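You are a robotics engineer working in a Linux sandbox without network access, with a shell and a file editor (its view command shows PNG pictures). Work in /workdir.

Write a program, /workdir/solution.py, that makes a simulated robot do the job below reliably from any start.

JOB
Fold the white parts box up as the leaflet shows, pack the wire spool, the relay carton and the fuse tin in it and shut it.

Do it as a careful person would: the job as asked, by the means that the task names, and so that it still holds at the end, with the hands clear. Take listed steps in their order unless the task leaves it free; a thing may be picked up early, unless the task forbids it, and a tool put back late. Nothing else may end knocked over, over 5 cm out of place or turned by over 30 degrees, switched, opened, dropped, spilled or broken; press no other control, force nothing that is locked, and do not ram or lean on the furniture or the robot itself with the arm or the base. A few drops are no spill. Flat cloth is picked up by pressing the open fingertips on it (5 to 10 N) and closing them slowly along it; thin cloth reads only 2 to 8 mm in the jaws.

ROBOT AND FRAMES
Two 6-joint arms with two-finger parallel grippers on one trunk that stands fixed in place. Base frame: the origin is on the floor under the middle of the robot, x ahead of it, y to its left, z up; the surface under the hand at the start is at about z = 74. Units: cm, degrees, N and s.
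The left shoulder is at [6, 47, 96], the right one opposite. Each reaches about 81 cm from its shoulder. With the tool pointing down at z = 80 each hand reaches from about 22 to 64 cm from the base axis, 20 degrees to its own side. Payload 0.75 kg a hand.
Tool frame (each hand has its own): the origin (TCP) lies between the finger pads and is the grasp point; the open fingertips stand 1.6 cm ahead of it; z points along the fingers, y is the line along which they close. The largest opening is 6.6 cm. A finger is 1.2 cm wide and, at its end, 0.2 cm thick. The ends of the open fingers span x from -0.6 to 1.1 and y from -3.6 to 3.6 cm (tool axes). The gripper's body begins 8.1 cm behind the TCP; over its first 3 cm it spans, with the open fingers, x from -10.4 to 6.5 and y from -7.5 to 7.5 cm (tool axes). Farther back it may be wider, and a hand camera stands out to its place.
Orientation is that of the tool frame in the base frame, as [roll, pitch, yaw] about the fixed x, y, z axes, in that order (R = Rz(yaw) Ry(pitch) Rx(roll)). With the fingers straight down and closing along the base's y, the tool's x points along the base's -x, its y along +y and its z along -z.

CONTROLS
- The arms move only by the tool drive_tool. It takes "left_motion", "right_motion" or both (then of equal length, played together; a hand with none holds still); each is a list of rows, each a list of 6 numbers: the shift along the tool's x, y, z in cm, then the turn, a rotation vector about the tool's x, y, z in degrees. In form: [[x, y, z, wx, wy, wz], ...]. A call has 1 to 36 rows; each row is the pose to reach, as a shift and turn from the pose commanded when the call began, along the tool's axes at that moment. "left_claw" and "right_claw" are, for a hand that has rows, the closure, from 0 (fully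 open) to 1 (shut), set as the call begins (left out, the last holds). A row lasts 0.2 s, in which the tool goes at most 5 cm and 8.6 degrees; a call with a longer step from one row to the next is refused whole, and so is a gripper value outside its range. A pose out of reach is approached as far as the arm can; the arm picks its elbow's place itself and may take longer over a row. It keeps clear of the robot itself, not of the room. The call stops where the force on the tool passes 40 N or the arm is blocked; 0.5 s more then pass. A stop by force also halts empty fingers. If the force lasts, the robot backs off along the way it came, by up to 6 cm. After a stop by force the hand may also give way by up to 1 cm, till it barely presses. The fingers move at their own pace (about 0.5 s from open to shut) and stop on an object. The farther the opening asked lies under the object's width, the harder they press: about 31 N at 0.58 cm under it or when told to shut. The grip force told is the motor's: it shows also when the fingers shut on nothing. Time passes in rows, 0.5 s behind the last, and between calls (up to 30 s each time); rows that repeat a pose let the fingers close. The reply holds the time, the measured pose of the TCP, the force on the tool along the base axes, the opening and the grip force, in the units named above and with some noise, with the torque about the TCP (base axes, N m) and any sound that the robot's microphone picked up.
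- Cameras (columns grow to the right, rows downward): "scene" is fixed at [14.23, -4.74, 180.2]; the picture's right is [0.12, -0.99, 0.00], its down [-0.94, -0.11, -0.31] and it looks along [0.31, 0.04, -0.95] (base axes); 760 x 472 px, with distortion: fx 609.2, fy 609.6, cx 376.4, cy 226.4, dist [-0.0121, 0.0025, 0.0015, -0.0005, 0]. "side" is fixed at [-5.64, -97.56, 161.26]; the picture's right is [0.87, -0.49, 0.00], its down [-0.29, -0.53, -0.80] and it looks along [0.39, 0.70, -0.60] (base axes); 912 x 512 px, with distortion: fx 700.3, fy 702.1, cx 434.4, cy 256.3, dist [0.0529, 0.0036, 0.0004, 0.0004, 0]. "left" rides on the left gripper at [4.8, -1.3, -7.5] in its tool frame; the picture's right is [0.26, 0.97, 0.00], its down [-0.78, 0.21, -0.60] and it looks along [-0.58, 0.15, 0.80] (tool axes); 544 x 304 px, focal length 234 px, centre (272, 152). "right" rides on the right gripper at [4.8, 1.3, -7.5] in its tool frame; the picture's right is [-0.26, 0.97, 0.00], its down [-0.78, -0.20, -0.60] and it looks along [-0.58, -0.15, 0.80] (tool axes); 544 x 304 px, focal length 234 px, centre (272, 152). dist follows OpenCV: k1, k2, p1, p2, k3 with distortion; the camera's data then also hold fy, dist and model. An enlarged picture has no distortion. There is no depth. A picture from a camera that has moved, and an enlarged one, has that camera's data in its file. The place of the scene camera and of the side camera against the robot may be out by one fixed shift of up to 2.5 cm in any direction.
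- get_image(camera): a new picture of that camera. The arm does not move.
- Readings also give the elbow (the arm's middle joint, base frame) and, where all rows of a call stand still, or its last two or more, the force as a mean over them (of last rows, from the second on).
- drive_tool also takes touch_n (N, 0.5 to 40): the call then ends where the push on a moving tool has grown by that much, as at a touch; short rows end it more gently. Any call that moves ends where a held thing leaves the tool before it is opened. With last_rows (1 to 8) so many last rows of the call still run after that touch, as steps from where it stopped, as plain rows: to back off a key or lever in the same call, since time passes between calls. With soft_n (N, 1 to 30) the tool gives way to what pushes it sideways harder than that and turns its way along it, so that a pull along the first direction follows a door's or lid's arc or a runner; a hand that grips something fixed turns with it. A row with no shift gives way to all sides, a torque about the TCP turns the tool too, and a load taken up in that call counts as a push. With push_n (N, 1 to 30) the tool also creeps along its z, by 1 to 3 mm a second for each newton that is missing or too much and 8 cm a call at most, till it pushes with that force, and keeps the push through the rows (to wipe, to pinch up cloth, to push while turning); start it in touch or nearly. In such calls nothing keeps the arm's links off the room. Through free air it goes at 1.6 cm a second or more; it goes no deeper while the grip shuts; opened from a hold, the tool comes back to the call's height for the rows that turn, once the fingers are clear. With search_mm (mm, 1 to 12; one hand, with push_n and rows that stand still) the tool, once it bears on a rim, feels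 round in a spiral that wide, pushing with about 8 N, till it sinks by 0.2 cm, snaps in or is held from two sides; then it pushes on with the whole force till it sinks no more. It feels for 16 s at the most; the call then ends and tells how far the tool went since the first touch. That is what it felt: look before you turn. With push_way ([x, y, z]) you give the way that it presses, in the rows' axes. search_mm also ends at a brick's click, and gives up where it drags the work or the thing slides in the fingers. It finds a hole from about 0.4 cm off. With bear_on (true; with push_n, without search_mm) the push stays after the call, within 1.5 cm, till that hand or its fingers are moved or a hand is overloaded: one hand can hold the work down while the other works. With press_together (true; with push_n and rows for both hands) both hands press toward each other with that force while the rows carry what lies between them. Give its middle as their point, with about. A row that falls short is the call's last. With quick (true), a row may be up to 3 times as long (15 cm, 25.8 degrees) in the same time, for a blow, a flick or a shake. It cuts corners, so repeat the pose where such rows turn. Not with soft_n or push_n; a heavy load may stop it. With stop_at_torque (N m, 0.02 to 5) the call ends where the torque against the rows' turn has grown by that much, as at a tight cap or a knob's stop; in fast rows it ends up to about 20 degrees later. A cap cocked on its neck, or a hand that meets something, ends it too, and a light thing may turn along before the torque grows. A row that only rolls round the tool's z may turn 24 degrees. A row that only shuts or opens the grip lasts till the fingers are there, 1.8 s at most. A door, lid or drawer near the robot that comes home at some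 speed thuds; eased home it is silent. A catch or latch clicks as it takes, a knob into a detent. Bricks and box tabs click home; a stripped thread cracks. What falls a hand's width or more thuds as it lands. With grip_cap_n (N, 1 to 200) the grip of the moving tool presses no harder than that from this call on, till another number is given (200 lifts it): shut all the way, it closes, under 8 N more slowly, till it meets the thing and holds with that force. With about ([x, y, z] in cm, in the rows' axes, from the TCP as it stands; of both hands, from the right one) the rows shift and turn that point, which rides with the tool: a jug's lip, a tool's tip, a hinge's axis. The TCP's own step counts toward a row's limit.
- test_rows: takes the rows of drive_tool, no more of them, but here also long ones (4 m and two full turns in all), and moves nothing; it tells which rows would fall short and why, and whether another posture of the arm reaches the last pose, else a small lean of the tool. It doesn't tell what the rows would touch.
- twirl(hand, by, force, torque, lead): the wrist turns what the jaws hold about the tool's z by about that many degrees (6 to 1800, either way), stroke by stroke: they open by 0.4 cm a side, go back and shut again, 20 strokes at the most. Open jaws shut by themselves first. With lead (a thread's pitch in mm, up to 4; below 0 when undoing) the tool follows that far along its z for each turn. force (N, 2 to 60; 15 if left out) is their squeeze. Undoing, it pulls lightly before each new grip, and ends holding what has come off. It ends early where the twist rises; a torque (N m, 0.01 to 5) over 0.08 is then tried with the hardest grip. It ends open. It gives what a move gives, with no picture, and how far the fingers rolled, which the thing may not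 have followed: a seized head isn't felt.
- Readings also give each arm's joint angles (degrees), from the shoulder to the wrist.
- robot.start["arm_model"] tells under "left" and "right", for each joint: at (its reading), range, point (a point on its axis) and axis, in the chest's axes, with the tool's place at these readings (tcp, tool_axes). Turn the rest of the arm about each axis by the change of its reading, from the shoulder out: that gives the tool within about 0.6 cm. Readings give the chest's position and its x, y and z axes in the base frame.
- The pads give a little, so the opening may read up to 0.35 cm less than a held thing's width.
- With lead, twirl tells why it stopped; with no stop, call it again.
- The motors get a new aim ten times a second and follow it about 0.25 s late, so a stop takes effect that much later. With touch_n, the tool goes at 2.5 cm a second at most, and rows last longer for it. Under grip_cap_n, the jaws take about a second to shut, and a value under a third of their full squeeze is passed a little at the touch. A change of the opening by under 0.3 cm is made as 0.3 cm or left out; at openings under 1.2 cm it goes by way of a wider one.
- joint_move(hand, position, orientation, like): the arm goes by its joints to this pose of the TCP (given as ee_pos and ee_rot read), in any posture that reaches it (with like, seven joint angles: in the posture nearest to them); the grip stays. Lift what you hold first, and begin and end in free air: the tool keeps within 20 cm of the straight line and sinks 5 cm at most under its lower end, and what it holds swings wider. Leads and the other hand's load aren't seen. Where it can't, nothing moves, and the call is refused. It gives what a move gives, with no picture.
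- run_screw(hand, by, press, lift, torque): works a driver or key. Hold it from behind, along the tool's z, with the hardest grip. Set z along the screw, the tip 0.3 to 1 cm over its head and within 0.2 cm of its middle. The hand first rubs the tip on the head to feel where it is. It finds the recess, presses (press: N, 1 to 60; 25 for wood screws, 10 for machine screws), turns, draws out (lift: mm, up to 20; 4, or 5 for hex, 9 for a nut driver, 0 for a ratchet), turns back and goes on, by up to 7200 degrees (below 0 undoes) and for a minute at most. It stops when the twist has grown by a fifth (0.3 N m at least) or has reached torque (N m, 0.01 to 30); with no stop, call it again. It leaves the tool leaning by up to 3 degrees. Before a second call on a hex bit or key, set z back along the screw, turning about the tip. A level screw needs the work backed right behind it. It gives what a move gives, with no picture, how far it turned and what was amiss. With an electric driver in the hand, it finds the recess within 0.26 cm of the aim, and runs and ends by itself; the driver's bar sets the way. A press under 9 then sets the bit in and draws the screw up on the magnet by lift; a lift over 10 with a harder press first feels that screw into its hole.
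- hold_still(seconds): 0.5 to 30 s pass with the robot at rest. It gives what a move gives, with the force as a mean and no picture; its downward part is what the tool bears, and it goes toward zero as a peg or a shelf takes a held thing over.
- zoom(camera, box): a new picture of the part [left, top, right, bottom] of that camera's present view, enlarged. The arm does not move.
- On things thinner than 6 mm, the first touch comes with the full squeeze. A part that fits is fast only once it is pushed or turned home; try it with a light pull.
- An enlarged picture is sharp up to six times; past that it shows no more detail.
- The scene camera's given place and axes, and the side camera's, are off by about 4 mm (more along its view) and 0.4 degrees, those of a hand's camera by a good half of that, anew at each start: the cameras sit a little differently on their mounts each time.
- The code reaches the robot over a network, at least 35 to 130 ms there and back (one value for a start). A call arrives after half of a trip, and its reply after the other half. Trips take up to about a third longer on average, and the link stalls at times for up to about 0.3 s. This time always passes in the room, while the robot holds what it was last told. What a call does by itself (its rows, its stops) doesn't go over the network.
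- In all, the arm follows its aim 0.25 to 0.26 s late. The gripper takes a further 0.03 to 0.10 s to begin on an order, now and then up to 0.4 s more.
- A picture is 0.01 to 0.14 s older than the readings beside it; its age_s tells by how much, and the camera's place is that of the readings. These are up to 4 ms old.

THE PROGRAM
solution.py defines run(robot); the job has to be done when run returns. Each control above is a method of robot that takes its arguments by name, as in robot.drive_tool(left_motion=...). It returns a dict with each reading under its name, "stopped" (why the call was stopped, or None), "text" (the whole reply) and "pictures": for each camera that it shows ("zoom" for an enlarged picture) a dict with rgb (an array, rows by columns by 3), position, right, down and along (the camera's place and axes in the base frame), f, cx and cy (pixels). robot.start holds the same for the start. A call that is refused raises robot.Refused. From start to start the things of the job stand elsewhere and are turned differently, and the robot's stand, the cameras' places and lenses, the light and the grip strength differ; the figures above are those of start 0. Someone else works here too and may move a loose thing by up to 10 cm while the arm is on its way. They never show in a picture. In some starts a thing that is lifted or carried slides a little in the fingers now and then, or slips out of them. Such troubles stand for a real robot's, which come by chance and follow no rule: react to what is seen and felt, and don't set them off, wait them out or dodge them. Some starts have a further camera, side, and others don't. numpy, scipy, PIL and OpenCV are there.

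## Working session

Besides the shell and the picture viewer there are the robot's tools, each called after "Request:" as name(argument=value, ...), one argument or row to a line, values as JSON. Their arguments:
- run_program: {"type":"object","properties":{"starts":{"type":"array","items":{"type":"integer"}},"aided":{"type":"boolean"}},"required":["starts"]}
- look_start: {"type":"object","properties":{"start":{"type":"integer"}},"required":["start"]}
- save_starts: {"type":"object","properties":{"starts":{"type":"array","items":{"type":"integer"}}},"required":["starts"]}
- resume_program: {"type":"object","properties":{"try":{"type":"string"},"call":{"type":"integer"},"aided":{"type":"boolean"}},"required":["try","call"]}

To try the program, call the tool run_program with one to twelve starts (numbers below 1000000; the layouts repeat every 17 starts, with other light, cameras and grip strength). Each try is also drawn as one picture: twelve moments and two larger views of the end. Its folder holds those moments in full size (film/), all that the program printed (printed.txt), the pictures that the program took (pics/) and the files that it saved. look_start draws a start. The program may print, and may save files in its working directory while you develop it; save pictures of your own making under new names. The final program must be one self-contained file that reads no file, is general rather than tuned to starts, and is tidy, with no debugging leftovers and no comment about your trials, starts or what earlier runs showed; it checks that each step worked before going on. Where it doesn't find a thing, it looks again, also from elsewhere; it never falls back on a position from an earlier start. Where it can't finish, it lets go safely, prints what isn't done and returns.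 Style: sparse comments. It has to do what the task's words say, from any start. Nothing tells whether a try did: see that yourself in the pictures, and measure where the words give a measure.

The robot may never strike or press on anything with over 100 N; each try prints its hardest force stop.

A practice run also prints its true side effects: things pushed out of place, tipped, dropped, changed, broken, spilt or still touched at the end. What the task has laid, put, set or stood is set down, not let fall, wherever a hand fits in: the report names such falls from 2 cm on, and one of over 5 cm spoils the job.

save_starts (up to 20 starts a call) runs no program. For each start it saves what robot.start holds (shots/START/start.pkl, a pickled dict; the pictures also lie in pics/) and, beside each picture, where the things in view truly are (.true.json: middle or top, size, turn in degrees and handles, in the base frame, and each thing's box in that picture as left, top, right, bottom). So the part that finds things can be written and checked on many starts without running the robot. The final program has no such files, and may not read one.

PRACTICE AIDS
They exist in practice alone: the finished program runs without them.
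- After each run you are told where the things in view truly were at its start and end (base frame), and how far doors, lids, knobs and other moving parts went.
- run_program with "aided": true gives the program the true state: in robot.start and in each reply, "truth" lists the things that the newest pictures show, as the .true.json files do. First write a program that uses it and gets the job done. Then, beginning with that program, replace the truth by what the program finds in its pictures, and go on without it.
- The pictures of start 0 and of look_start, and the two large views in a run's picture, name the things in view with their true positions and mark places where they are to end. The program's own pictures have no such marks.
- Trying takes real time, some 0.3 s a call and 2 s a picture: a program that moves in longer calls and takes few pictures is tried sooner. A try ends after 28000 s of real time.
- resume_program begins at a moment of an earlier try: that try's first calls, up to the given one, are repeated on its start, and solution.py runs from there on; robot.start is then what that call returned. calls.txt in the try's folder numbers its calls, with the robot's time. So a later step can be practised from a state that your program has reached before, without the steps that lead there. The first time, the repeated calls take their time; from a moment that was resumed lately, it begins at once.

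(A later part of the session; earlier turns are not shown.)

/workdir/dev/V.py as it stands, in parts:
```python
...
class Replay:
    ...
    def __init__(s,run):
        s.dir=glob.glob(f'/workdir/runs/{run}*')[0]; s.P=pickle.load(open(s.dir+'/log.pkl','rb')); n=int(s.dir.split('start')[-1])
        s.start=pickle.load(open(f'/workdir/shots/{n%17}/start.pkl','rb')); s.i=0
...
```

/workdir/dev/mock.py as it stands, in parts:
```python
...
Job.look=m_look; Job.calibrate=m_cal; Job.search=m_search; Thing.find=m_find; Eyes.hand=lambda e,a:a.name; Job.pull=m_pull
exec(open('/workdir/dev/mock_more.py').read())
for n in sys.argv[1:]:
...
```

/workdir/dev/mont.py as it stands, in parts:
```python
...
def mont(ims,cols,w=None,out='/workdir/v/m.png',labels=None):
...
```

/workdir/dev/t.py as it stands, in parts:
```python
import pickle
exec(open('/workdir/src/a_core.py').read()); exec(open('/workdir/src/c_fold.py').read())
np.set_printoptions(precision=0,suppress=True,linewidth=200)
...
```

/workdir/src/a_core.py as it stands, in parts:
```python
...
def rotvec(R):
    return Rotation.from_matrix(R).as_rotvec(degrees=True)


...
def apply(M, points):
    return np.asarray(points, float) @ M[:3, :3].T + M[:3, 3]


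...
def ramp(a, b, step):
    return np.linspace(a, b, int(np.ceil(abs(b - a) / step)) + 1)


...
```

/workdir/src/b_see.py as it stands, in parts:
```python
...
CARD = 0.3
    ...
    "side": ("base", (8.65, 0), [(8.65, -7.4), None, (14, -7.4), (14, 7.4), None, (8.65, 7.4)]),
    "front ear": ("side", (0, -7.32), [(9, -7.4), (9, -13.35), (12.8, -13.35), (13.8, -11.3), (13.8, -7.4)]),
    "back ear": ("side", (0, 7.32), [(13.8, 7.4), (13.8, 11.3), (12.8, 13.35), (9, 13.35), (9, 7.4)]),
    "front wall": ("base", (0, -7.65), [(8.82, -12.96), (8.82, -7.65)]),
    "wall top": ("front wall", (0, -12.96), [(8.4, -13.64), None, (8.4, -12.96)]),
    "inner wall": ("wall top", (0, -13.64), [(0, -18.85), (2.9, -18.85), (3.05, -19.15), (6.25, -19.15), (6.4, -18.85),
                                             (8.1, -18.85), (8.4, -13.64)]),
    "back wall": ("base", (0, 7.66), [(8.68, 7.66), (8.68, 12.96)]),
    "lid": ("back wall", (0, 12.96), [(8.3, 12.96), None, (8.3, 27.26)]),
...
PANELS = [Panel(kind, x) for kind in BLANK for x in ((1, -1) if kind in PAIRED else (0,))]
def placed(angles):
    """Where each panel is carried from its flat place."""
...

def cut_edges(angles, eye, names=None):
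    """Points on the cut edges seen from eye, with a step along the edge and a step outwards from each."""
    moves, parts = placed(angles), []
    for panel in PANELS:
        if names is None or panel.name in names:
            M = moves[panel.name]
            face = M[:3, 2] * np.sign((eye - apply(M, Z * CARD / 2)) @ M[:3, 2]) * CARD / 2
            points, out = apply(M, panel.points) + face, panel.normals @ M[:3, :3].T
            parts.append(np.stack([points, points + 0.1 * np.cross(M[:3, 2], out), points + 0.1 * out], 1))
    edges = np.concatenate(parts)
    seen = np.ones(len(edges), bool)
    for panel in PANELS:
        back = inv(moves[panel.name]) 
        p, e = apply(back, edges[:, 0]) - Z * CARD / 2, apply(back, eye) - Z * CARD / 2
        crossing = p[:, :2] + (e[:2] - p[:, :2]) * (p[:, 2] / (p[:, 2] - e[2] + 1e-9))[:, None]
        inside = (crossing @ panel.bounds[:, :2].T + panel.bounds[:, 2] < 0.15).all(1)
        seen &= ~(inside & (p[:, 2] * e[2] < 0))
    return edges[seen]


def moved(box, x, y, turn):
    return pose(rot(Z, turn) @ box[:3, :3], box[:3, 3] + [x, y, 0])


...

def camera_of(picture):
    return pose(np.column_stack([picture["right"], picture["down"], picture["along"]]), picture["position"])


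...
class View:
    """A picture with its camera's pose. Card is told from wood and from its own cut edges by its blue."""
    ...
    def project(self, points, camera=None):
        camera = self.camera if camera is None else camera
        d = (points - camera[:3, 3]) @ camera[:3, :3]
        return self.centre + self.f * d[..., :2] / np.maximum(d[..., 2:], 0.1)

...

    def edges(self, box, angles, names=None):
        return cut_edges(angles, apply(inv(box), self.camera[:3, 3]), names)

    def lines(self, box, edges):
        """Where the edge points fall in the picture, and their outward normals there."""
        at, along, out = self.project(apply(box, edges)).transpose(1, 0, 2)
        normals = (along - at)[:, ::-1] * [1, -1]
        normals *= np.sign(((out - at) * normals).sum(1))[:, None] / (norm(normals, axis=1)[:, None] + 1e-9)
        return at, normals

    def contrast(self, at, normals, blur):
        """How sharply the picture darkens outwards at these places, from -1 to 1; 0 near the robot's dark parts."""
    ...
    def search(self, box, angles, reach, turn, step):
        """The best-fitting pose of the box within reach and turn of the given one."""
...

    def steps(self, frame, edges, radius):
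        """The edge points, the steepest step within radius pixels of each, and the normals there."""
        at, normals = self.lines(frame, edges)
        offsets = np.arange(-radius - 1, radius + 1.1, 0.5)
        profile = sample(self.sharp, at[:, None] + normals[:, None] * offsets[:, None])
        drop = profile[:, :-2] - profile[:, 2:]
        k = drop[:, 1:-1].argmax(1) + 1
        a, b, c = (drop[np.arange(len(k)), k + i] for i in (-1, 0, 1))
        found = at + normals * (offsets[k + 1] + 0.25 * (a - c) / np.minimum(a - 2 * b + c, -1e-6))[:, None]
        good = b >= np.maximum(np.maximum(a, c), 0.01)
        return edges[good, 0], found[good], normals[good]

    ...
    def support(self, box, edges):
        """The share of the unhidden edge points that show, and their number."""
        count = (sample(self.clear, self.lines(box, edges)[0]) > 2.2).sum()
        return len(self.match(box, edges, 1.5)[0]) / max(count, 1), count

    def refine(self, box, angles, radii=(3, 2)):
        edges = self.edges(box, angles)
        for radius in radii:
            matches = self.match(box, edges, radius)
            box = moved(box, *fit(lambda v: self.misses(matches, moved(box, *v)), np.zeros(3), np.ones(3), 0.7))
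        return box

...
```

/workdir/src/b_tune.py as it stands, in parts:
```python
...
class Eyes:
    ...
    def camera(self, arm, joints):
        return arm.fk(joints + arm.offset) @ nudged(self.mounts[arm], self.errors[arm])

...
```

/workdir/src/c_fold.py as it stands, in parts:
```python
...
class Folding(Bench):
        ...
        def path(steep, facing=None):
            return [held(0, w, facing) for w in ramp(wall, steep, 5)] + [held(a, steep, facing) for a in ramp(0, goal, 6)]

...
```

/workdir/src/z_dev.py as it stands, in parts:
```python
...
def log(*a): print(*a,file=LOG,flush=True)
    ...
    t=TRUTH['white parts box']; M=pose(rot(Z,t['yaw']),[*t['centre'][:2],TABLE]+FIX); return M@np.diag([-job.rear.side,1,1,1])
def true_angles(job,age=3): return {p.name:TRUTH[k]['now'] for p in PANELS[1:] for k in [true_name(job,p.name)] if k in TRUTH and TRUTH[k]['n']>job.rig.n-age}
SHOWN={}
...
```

View /workdir/v/m.png

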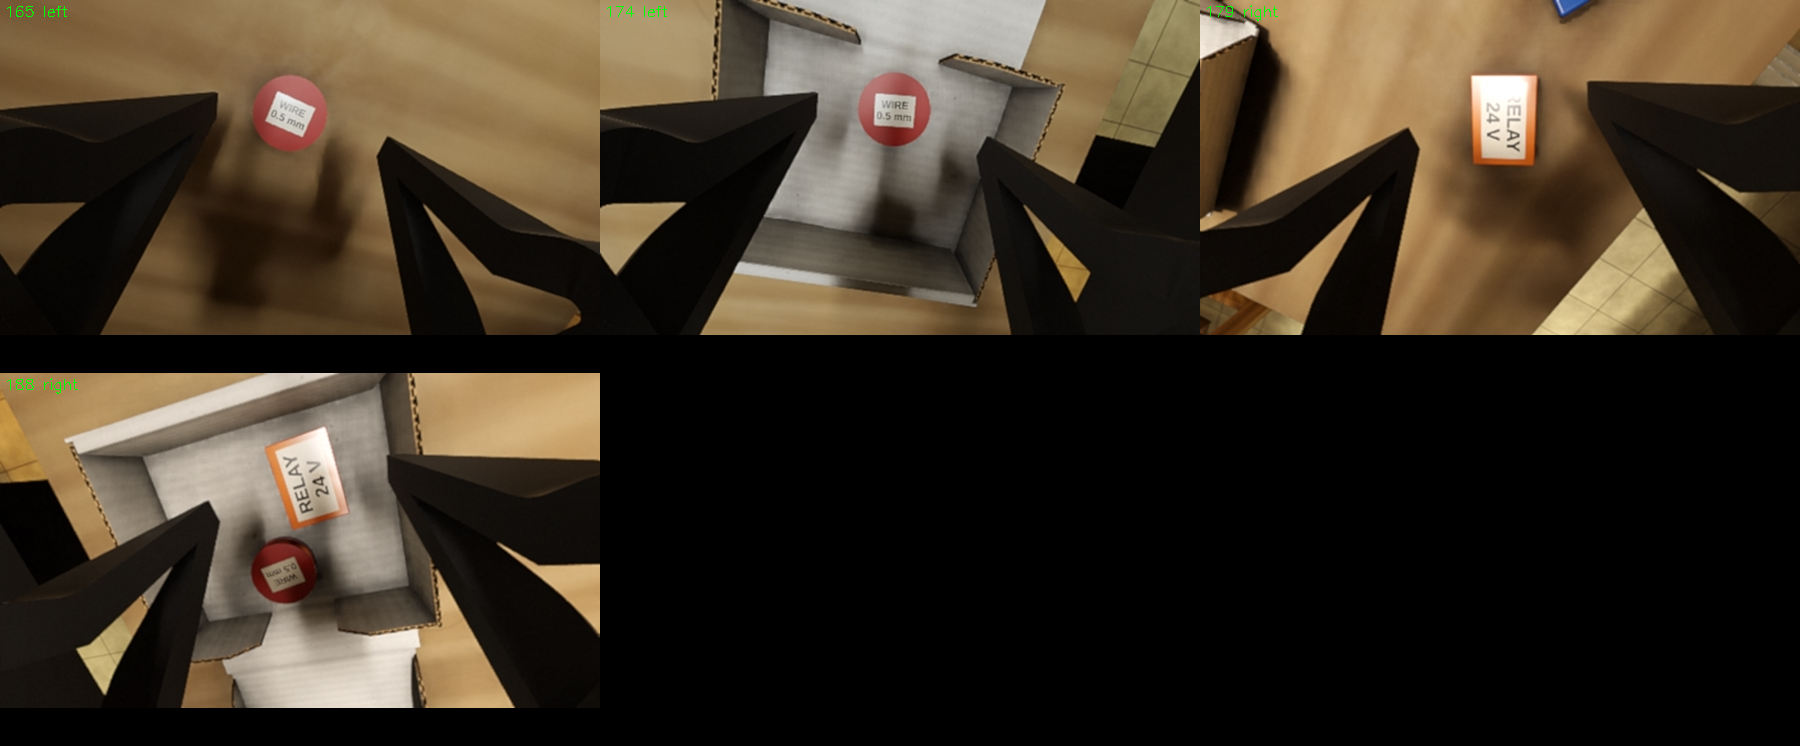

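```bash
cd /workdir; cat > dev/L.py <<'E'
"""offline access to recorded looks"""
import pickle,glob,sys,time,os
DEBUG=False
for f in ('a_core','b_see','b_things','b_tune'): exec(open(f'/workdir/src/{f}.py').read())
sys.path.insert(0,'/workdir/dev'); from mont import mont,gam
np.set_printoptions(precision=2,suppress=True,linewidth=200)
def short(name): return ''.join(w[0] for w in name[0].split())+'+-'[name[1]<0] if isinstance(name,tuple) else ''.join(w[0] for w in name.split()) if ' ' in name else name
def looks(run):
    d=glob.glob(f'/workdir/runs/{run}*')[0]; P=pickle.load(open(d+'/log.pkl','rb')); out=pickle.load(open(d+'/looks.pkl','rb'))
    for l in out:
        k=len(l['cameras']); l['pics']=[p for p in P if l['n']-k<p['n']<=l['n']]; l['run']=d.split('/')[-1]
        l['truth']={**l['angles'],**{k:v for k,v in l['true_angles'].items() if k in l['fresh']}}
    return out
def views_of(l): return [View(p['pic'],c) for p,c in zip(l['pics'],l['cameras'])]
def draw(view,models,s=2,g=0.8):
    im=cv2.resize(gam(view.rgb[...,::-1],g),None,fx=s,fy=s,interpolation=cv2.INTER_CUBIC)
    for (box,angles),c in zip(models,((0,255,0),(255,0,255),(255,255,0))):
        for p in view.lines(box,view.edges(box,angles))[0]:
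            if np.abs(p).max()<5000: cv2.circle(im,tuple(((p+0.5)*s*8-4).astype(int)),10,c,-1,cv2.LINE_AA,3)
    return im
E
cat > dev/w1.py <<'E'
exec(open('/workdir/dev/L.py').read())
Ls=looks(sys.argv[1]); ims=[];lab=[]
for l in Ls:
    if str(l['n']) in sys.argv[2:]:
        for v in views_of(l): ims.append(draw(v,[(l['true_box'],l['truth'])])); lab.append(f"{l['n']} {[short(n) for n in l['names']]}")
print([(l['n'],[short(n) for n in l['names']]) for l in Ls],[v.rgb.shape for v in views_of(l)])
mont(ims,3,660,labels=lab)
E
python3 dev/w1.py 052_start1 139 158 225 287
```

```text
[(84, []), (91, []), (97, []), (104, []), (110, []), (117, []), (128, ['s-']), (139, ['s-']), (150, ['s-']), (158, ['s-']), (166, []), (173, []), (184, ['s+']), (195, ['s+']), (206, ['s+']), (214, ['s+']), (225, ['fe+']), (238, ['fe+']), (243, ['fe-']), (256, ['fe-']), (265, ['iw']), (276, ['iw']), (287, ['iw']), (298, ['iw']), (325, ['wt']), (333, ['be-'])] [(304, 544, 3), (304, 544, 3), (473, 760, 3)]
```

View /workdir/v/m.png

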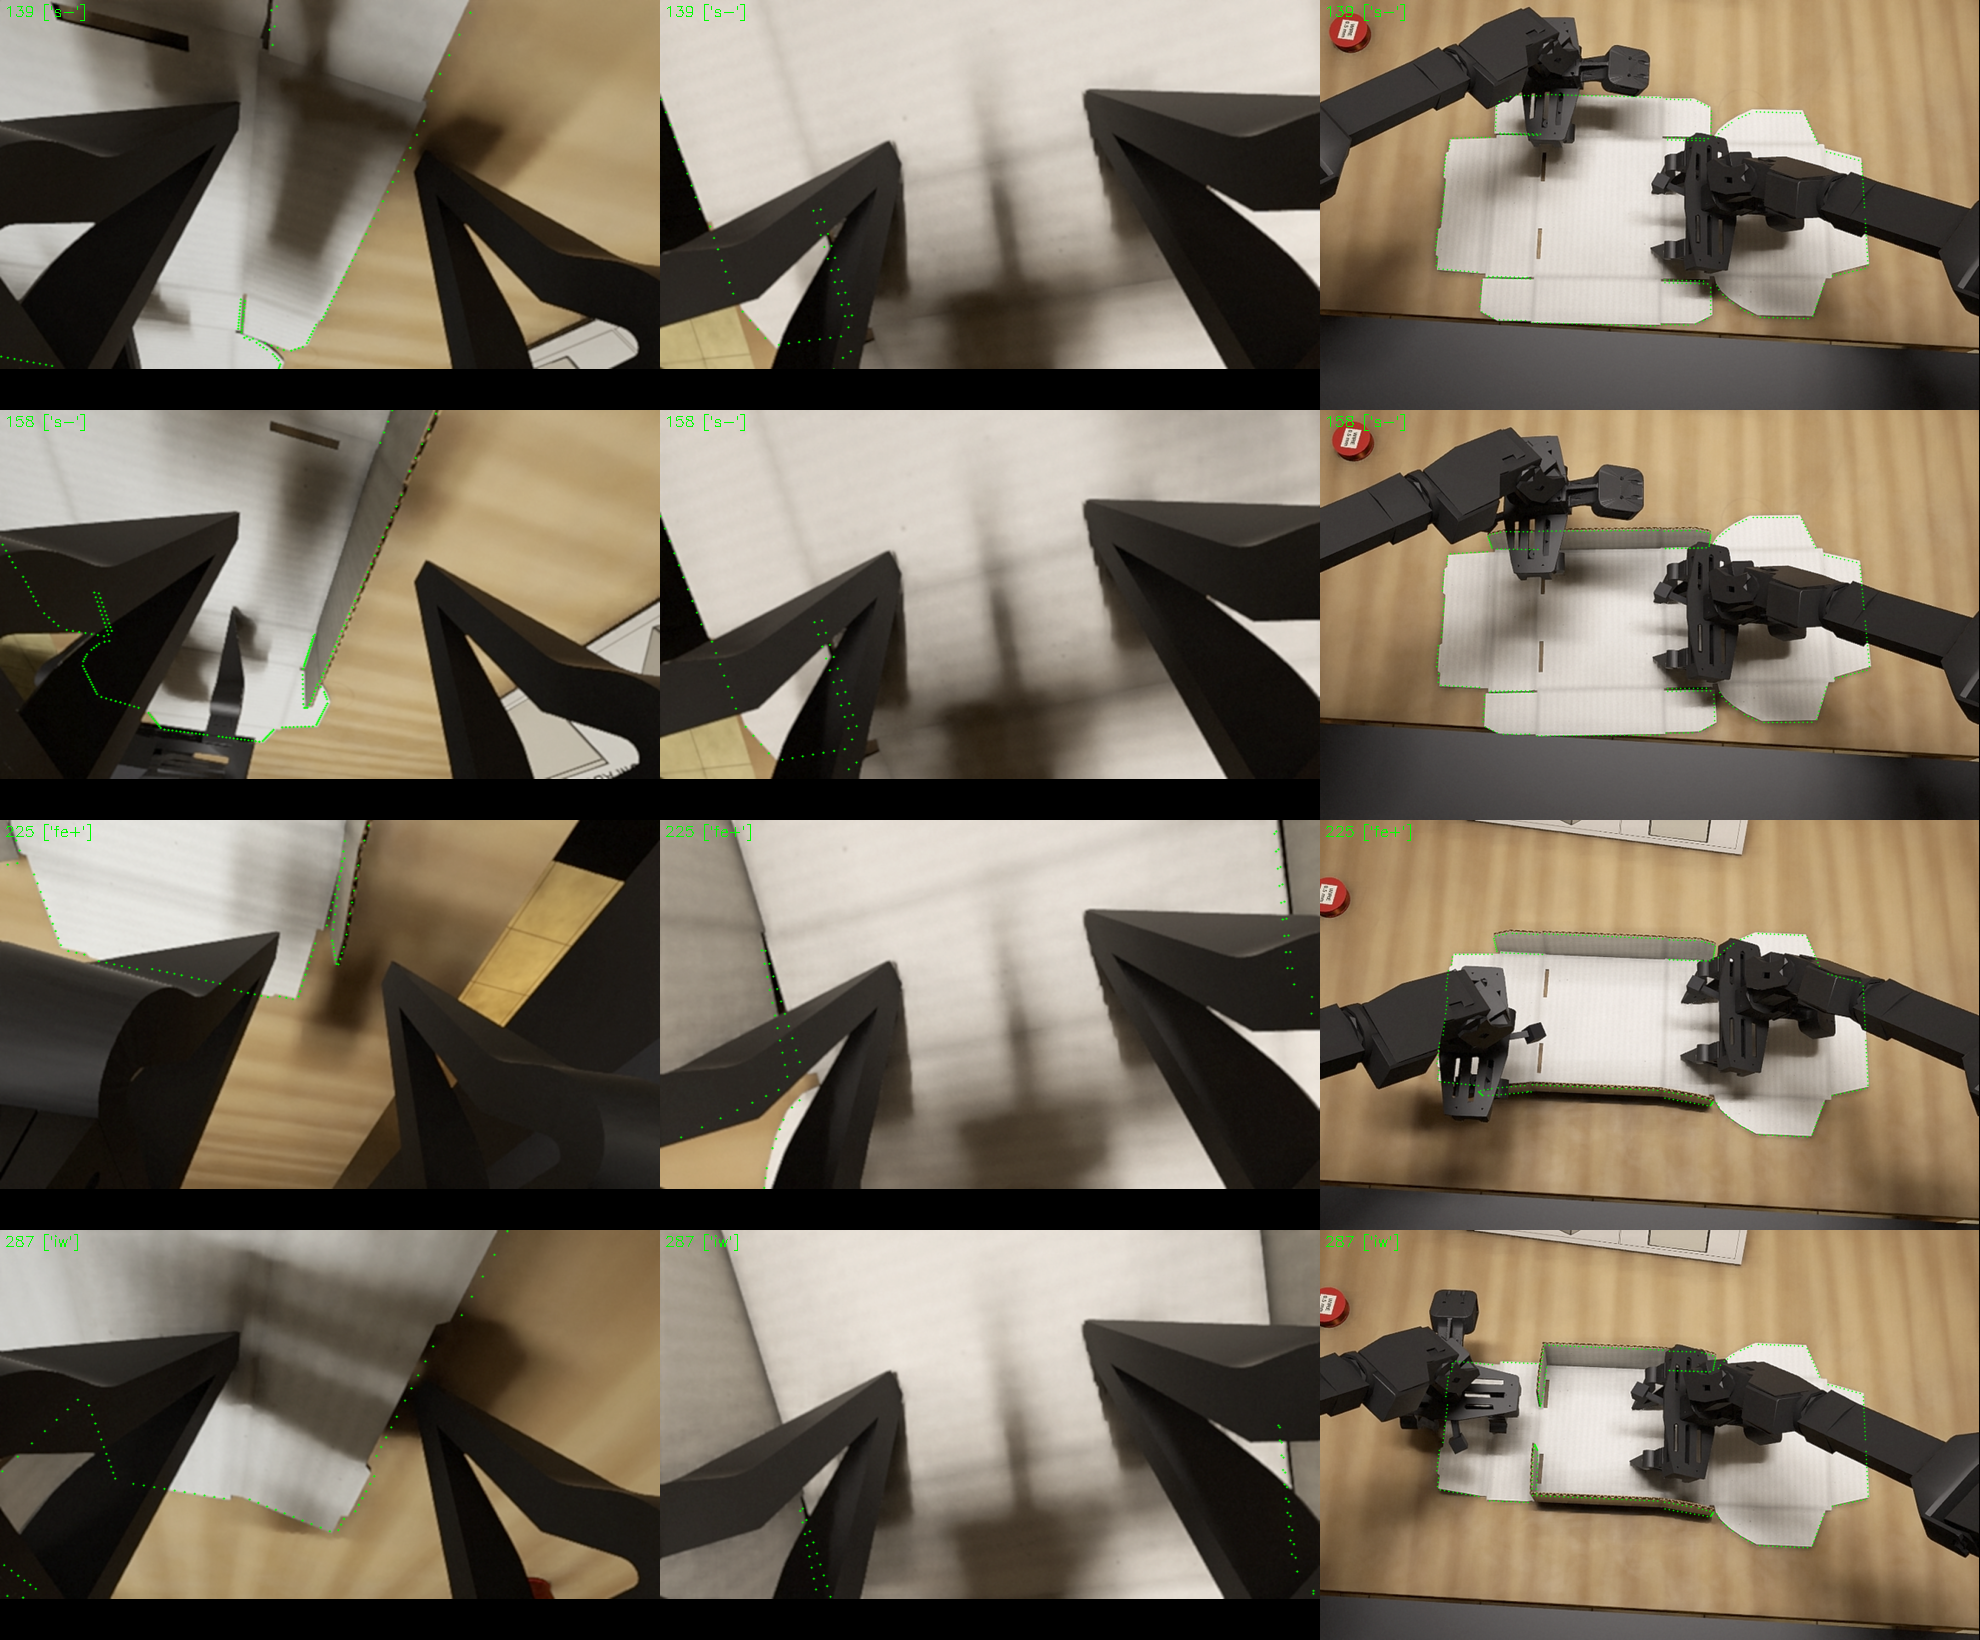

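```bash
cd /workdir; python3 - <<'E'
p='src/a_core.py'; s=open(p).read()
print(s.count('def cut_edges'))
p='src/b_see.py'; s=open(p).read()
a=s.index('def cut_edges'); b=s.index('def moved(')
s=s[:a]+'''def cut_edges(angles, eye):
    """Points on the borders of the cut edges seen from eye, each with a step along it and one to its darker side."""
    moves, parts, owners = placed(angles), [], []
    for k, panel in enumerate(PANELS):
        M = moves[panel.name]
        face = M[:3, 2] * np.sign((eye - apply(M, Z * CARD / 2)) @ M[:3, 2]) * CARD / 2
        points, out = apply(M, panel.points), panel.normals @ M[:3, :3].T
        along = 0.1 * np.cross(M[:3, 2], out)
        near = np.stack([points, points + along, points + 0.1 * out], 1) + face
        far = np.stack([points, points + along, points + face], 1) - face
        facing = ((eye - points) * out).sum(1) / norm(eye - points, axis=1)
        parts.append(np.r_[near, far[(facing > 0.5) & (points[:, 2] > 1.2)]])
        owners += [k] * len(parts[-1])
    edges, seen = np.concatenate(parts), np.ones(len(owners), bool)
    for k, panel in enumerate(PANELS):
        back = inv(moves[panel.name])
        p, e = apply(back, edges[:, 0]) - Z * CARD / 2, apply(back, eye) - Z * CARD / 2
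        crossing = p[:, :2] + (e[:2] - p[:, :2]) * (p[:, 2] / (p[:, 2] - e[2] + 1e-9))[:, None]
        inside = (crossing @ panel.bounds[:, :2].T + panel.bounds[:, 2] < 0.15).all(1)
        seen &= ~(inside & (p[:, 2] * e[2] < 0)) | np.equal(owners, k)
    return edges[seen]


'''+s[b:]
s=s.replace('''    def edges(self, box, angles, names=None):
        return cut_edges(angles, apply(inv(box), self.camera[:3, 3]), names)''','''    def edges(self, box, angles):
        return cut_edges(angles, apply(inv(box), self.camera[:3, 3]))''')
s=s.replace('''    def steps(self''','''    def score(self, box, angles):
        """How well the box with these angles fits, with the camera allowed to be a little off."""
        edges = self.edges(box, angles)
        at = self.project(apply(box, edges[:, 0]) + SLACK[:, None])
        return (self.contrast(at, self.lines(box, edges)[1], 1.3).sum(1) - 40 * (SLACK ** 2).sum(1)).max()

    def steps(self''')
s=s.replace('''def camera_of(''','''SLACK = np.array([(x, y, 0) for x in ramp(-0.3, 0.3, 0.1) for y in ramp(-0.3, 0.3, 0.1)])


def camera_of(''')
open(p,'w').write(s)
E
cat > dev/w2.py <<'E'
exec(open('/workdir/dev/L.py').read())
RANGE={'side':(0,120),'front ear':(-20,120),'back ear':(-20,120),'inner wall':(0,110),'wall top':(30,100),'back wall':(0,100),'lid':(-10,100),'wing':(0,120),'flap':(-10,120)}
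for run in sys.argv[1:]:
  for l in looks(run):
    t=time.time(); V=views_of(l); t1=time.time(); sc=V[2]; A=dict(l['angles']); B=l['box']
    B=sc.search(B,A,3,15,0.6); B=sc.refine(sc.search(B,A,0.6,2,0.2),A); sup=sc.support(B,sc.edges(B,A)); T=l['true_box']; t2=time.time()
    s=f"{l['n']} e{(B-T)[:2,3]} {rotvec(B[:3,:3]@T[:3,:3].T)[2]:.1f} sup {sup[0]:.2f}/{sup[1]}"
    for n in l['names']:
        c=ramp(*RANGE[n[0] if isinstance(n,tuple) else n],2.5); S=np.array([[v.score(B,{**A,n:a}) for a in c] for v in V]); tot=S.sum(0); k=tot.argmax(); A[n]=c[k]
        far=np.abs(c-c[k])>8
        s+=f" | {short(n)} {l['true_angles'].get(n,np.nan):.0f}{'' if n in l['fresh'] else '?'} -> {c[k]:.0f} m{tot[k]-tot[far].max():.0f} "+','.join(f"{c[x.argmax()]:.0f}({x.max()-np.median(x):.0f})" for x in S)
    print(s.replace('  ',' '))
print(t1-t,t2-t1,time.time()-t2)
E
python3 dev/w2.py 052_start1 053_start1
```

```text
0
84 e[ 0.  -0.01] 0.1 sup 1.00/227
91 e[ 0.09 -0.09] -0.1 sup 0.98/251
97 e[ 0.09 -0.09] -0.1 sup 1.00/263
104 e[ 0.02 -0.09] 0.2 sup 1.00/254
110 e[ 0.04 -0.09] 0.2 sup 0.99/256
117 e[ 0.07 -0.09] -0.1 sup 0.99/262
128 e[ 0.08 -0.08] 0.0 sup 0.99/302 | s- 0 -> 0 m53 0(53),0(0),0(52)
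139 e[ 0.07 -0.01] 0.6 sup 0.87/295 | s- 12 -> 10 m27 10(42),92(0),8(43)
150 e[ 0.04 -0.06] 0.0 sup 0.98/287 | s- 26 -> 25 m3 25(28),0(0),12(40)
158 e[ 0.06 -0.08] 0.5 sup 0.72/318 | s- 83 -> 82 m14 102(21),0(0),82(31)
166 e[ 0.07 -0.03] 0.4 sup 0.87/272
173 e[ 0.08 -0.06] 0.6 sup 0.89/308
184 e[ 0.1 -0.08] 0.5 sup 0.90/264 | s+ 0 -> 2 m45 0(38),2(8),0(38)
195 e[ 0.16 -0.08] 0.1 sup 0.82/255 | s+ 13 -> 15 m16 12(31),15(4),15(34)
206 e[ 0.17 -0.1 ] -0.0 sup 0.86/239 | s+ 28 -> 30 m17 28(16),22(2),30(23)
214 e[ 0.14 -0.02] -0.1 sup 0.67/308 | s+ 85 -> 82 m24 82(16),55(0),82(28)
225 e[ 0.15 -0.04] -0.1 sup 0.68/349 | fe+ -8 -> -8 m6 -8(13),-20(0),90(7)
238 e[ 0.12 -0.05] 0.1 sup 0.71/305 | fe+ 88 -> 90 m5 90(8),-20(0),72(4)
243 e[ 0.11 -0.05] 0.1 sup 0.77/389 | fe- -1 -> -2 m26 -2(20),-20(0),-5(10)
256 e[ 0.08 -0.05] 0.2 sup 0.73/369 | fe- 87 -> 88 m22 88(20),115(0),88(8)
265 e[ 0.08 -0.03] 0.2 sup 0.79/365 | iw -0 -> 0 m16 0(21),0(0),0(19)
276 e[0.06 0. ] 0.1 sup 0.77/373 | iw 4 -> 2 m16 2(20),30(0),8(22)
287 e[ 0.15 -0.04] 0.0 sup 0.78/373 | iw 15 -> 15 m12 15(18),0(0),15(21)
298 e[0.13 0.02] -0.0 sup 0.77/371 | iw 20 -> 20 m9 20(14),0(0),25(20)
325 e[2.11 0.02] -0.7 sup 0.36/299 | wt 49 -> 82 m0 42(2),30(0),82(3)
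333 e[-4.2 -1.58] -51.3 sup 0.03/356 | be- -1? -> 0 m5 0(0),92(7),0(10)
24 e[ 0.07 -0.15] 0.5 sup 0.68/288 | wt 88 -> 95 m11 85(7),30(0),95(10)
32 e[ 0.11 -0.13] 0.4 sup 0.79/270 | be- -1 -> -2 m23 42(0),-2(21),-5(11)
45 e[ 1.83 -0.31] -4.4 sup 0.26/245 | be- 91 -> 42 m1 -20(0),42(3),5(2)
50 e[ 0.11 -0.1 ] 0.3 sup 0.76/253 | be+ -8 -> -10 m8 -20(0),-10(9),-8(6)
63 e[ 0.1 -0.07] 0.3 sup 0.76/216 | be+ 89 -> 82 m3 -20(0),90(4),118(4)
69 e[ 0.1 -0.06] 0.3 sup 0.72/301 | flap 0 -> 0 m9 -10(0),0(18),5(13)
80 e[ 0.09 -0.03] 0.4 sup 0.72/300 | flap 15 -> 12 m6 -10(0),12(17),25(10)
91 e[ 0.09 -0.02] 0.4 sup 0.73/296 | flap 31 -> 28 m3 -10(0),28(13),38(9)
102 e[ 0.13 -0.02] 0.6 sup 0.74/359 | bw 90? -> 42 m74 0(0),40(1),42(90) | lid 0 -> 0 m74 -10(0),-10(1),0(86) | flap 32 -> 32 m31 -10(0),-5(1),32(50)
115 e[ 0.17 -0.64] 0.4 sup 0.46/376 | bw 42 -> 52 m8 0(0),52(15),45(25) | lid -1 -> 5 m1 95(0),100(9),-10(18) | flap -4 -> 20 m1 -10(0),38(3),20(7) | w- 88 -> 105 m5 0(0),5(5),105(9)
127 e[ 0.1 -0.01] 0.3 sup 0.67/368 | bw 43 -> 42 m59 0(0),28(16),42(83) | lid -2 -> 0 m54 -10(0),-8(9),0(75) | flap 4 -> -2 m24 -10(0),18(8),-2(33) | w+ 88 -> 38 m1 0(0),95(14),88(6)
139 e[ 0.08 -0.07] 0.2 sup 0.66/380 | bw 1? -> 0 m52 0(0),0(11),0(52) | flap 66 -> 62 m20 -10(0),65(13),62(25)
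149 e[ 0.1 -0.19] 0.8 sup 0.66/355 | w- 99 -> 98 m13 0(0),102(24),95(14)
159 e[ 0.13 -0.73] 0.6 sup 0.53/323 | w+ 97 -> 98 m10 0(0),92(9),98(7)
0.11864686012268066 0.19341444969177246 1.0012216567993164
```

```bash
cd /workdir; python3 dev/w1.py 053_start1 45 115 127 159
```

```text
[(24, ['wt']), (32, ['be-']), (45, ['be-']), (50, ['be+']), (63, ['be+']), (69, ['flap']), (80, ['flap']), (91, ['flap']), (102, ['bw', 'lid', 'flap']), (115, ['bw', 'lid', 'flap', 'w-']), (127, ['bw', 'lid', 'flap', 'w+']), (139, ['bw', 'flap']), (149, ['w-']), (159, ['w+'])] [(304, 544, 3), (304, 544, 3), (473, 760, 3)]
```

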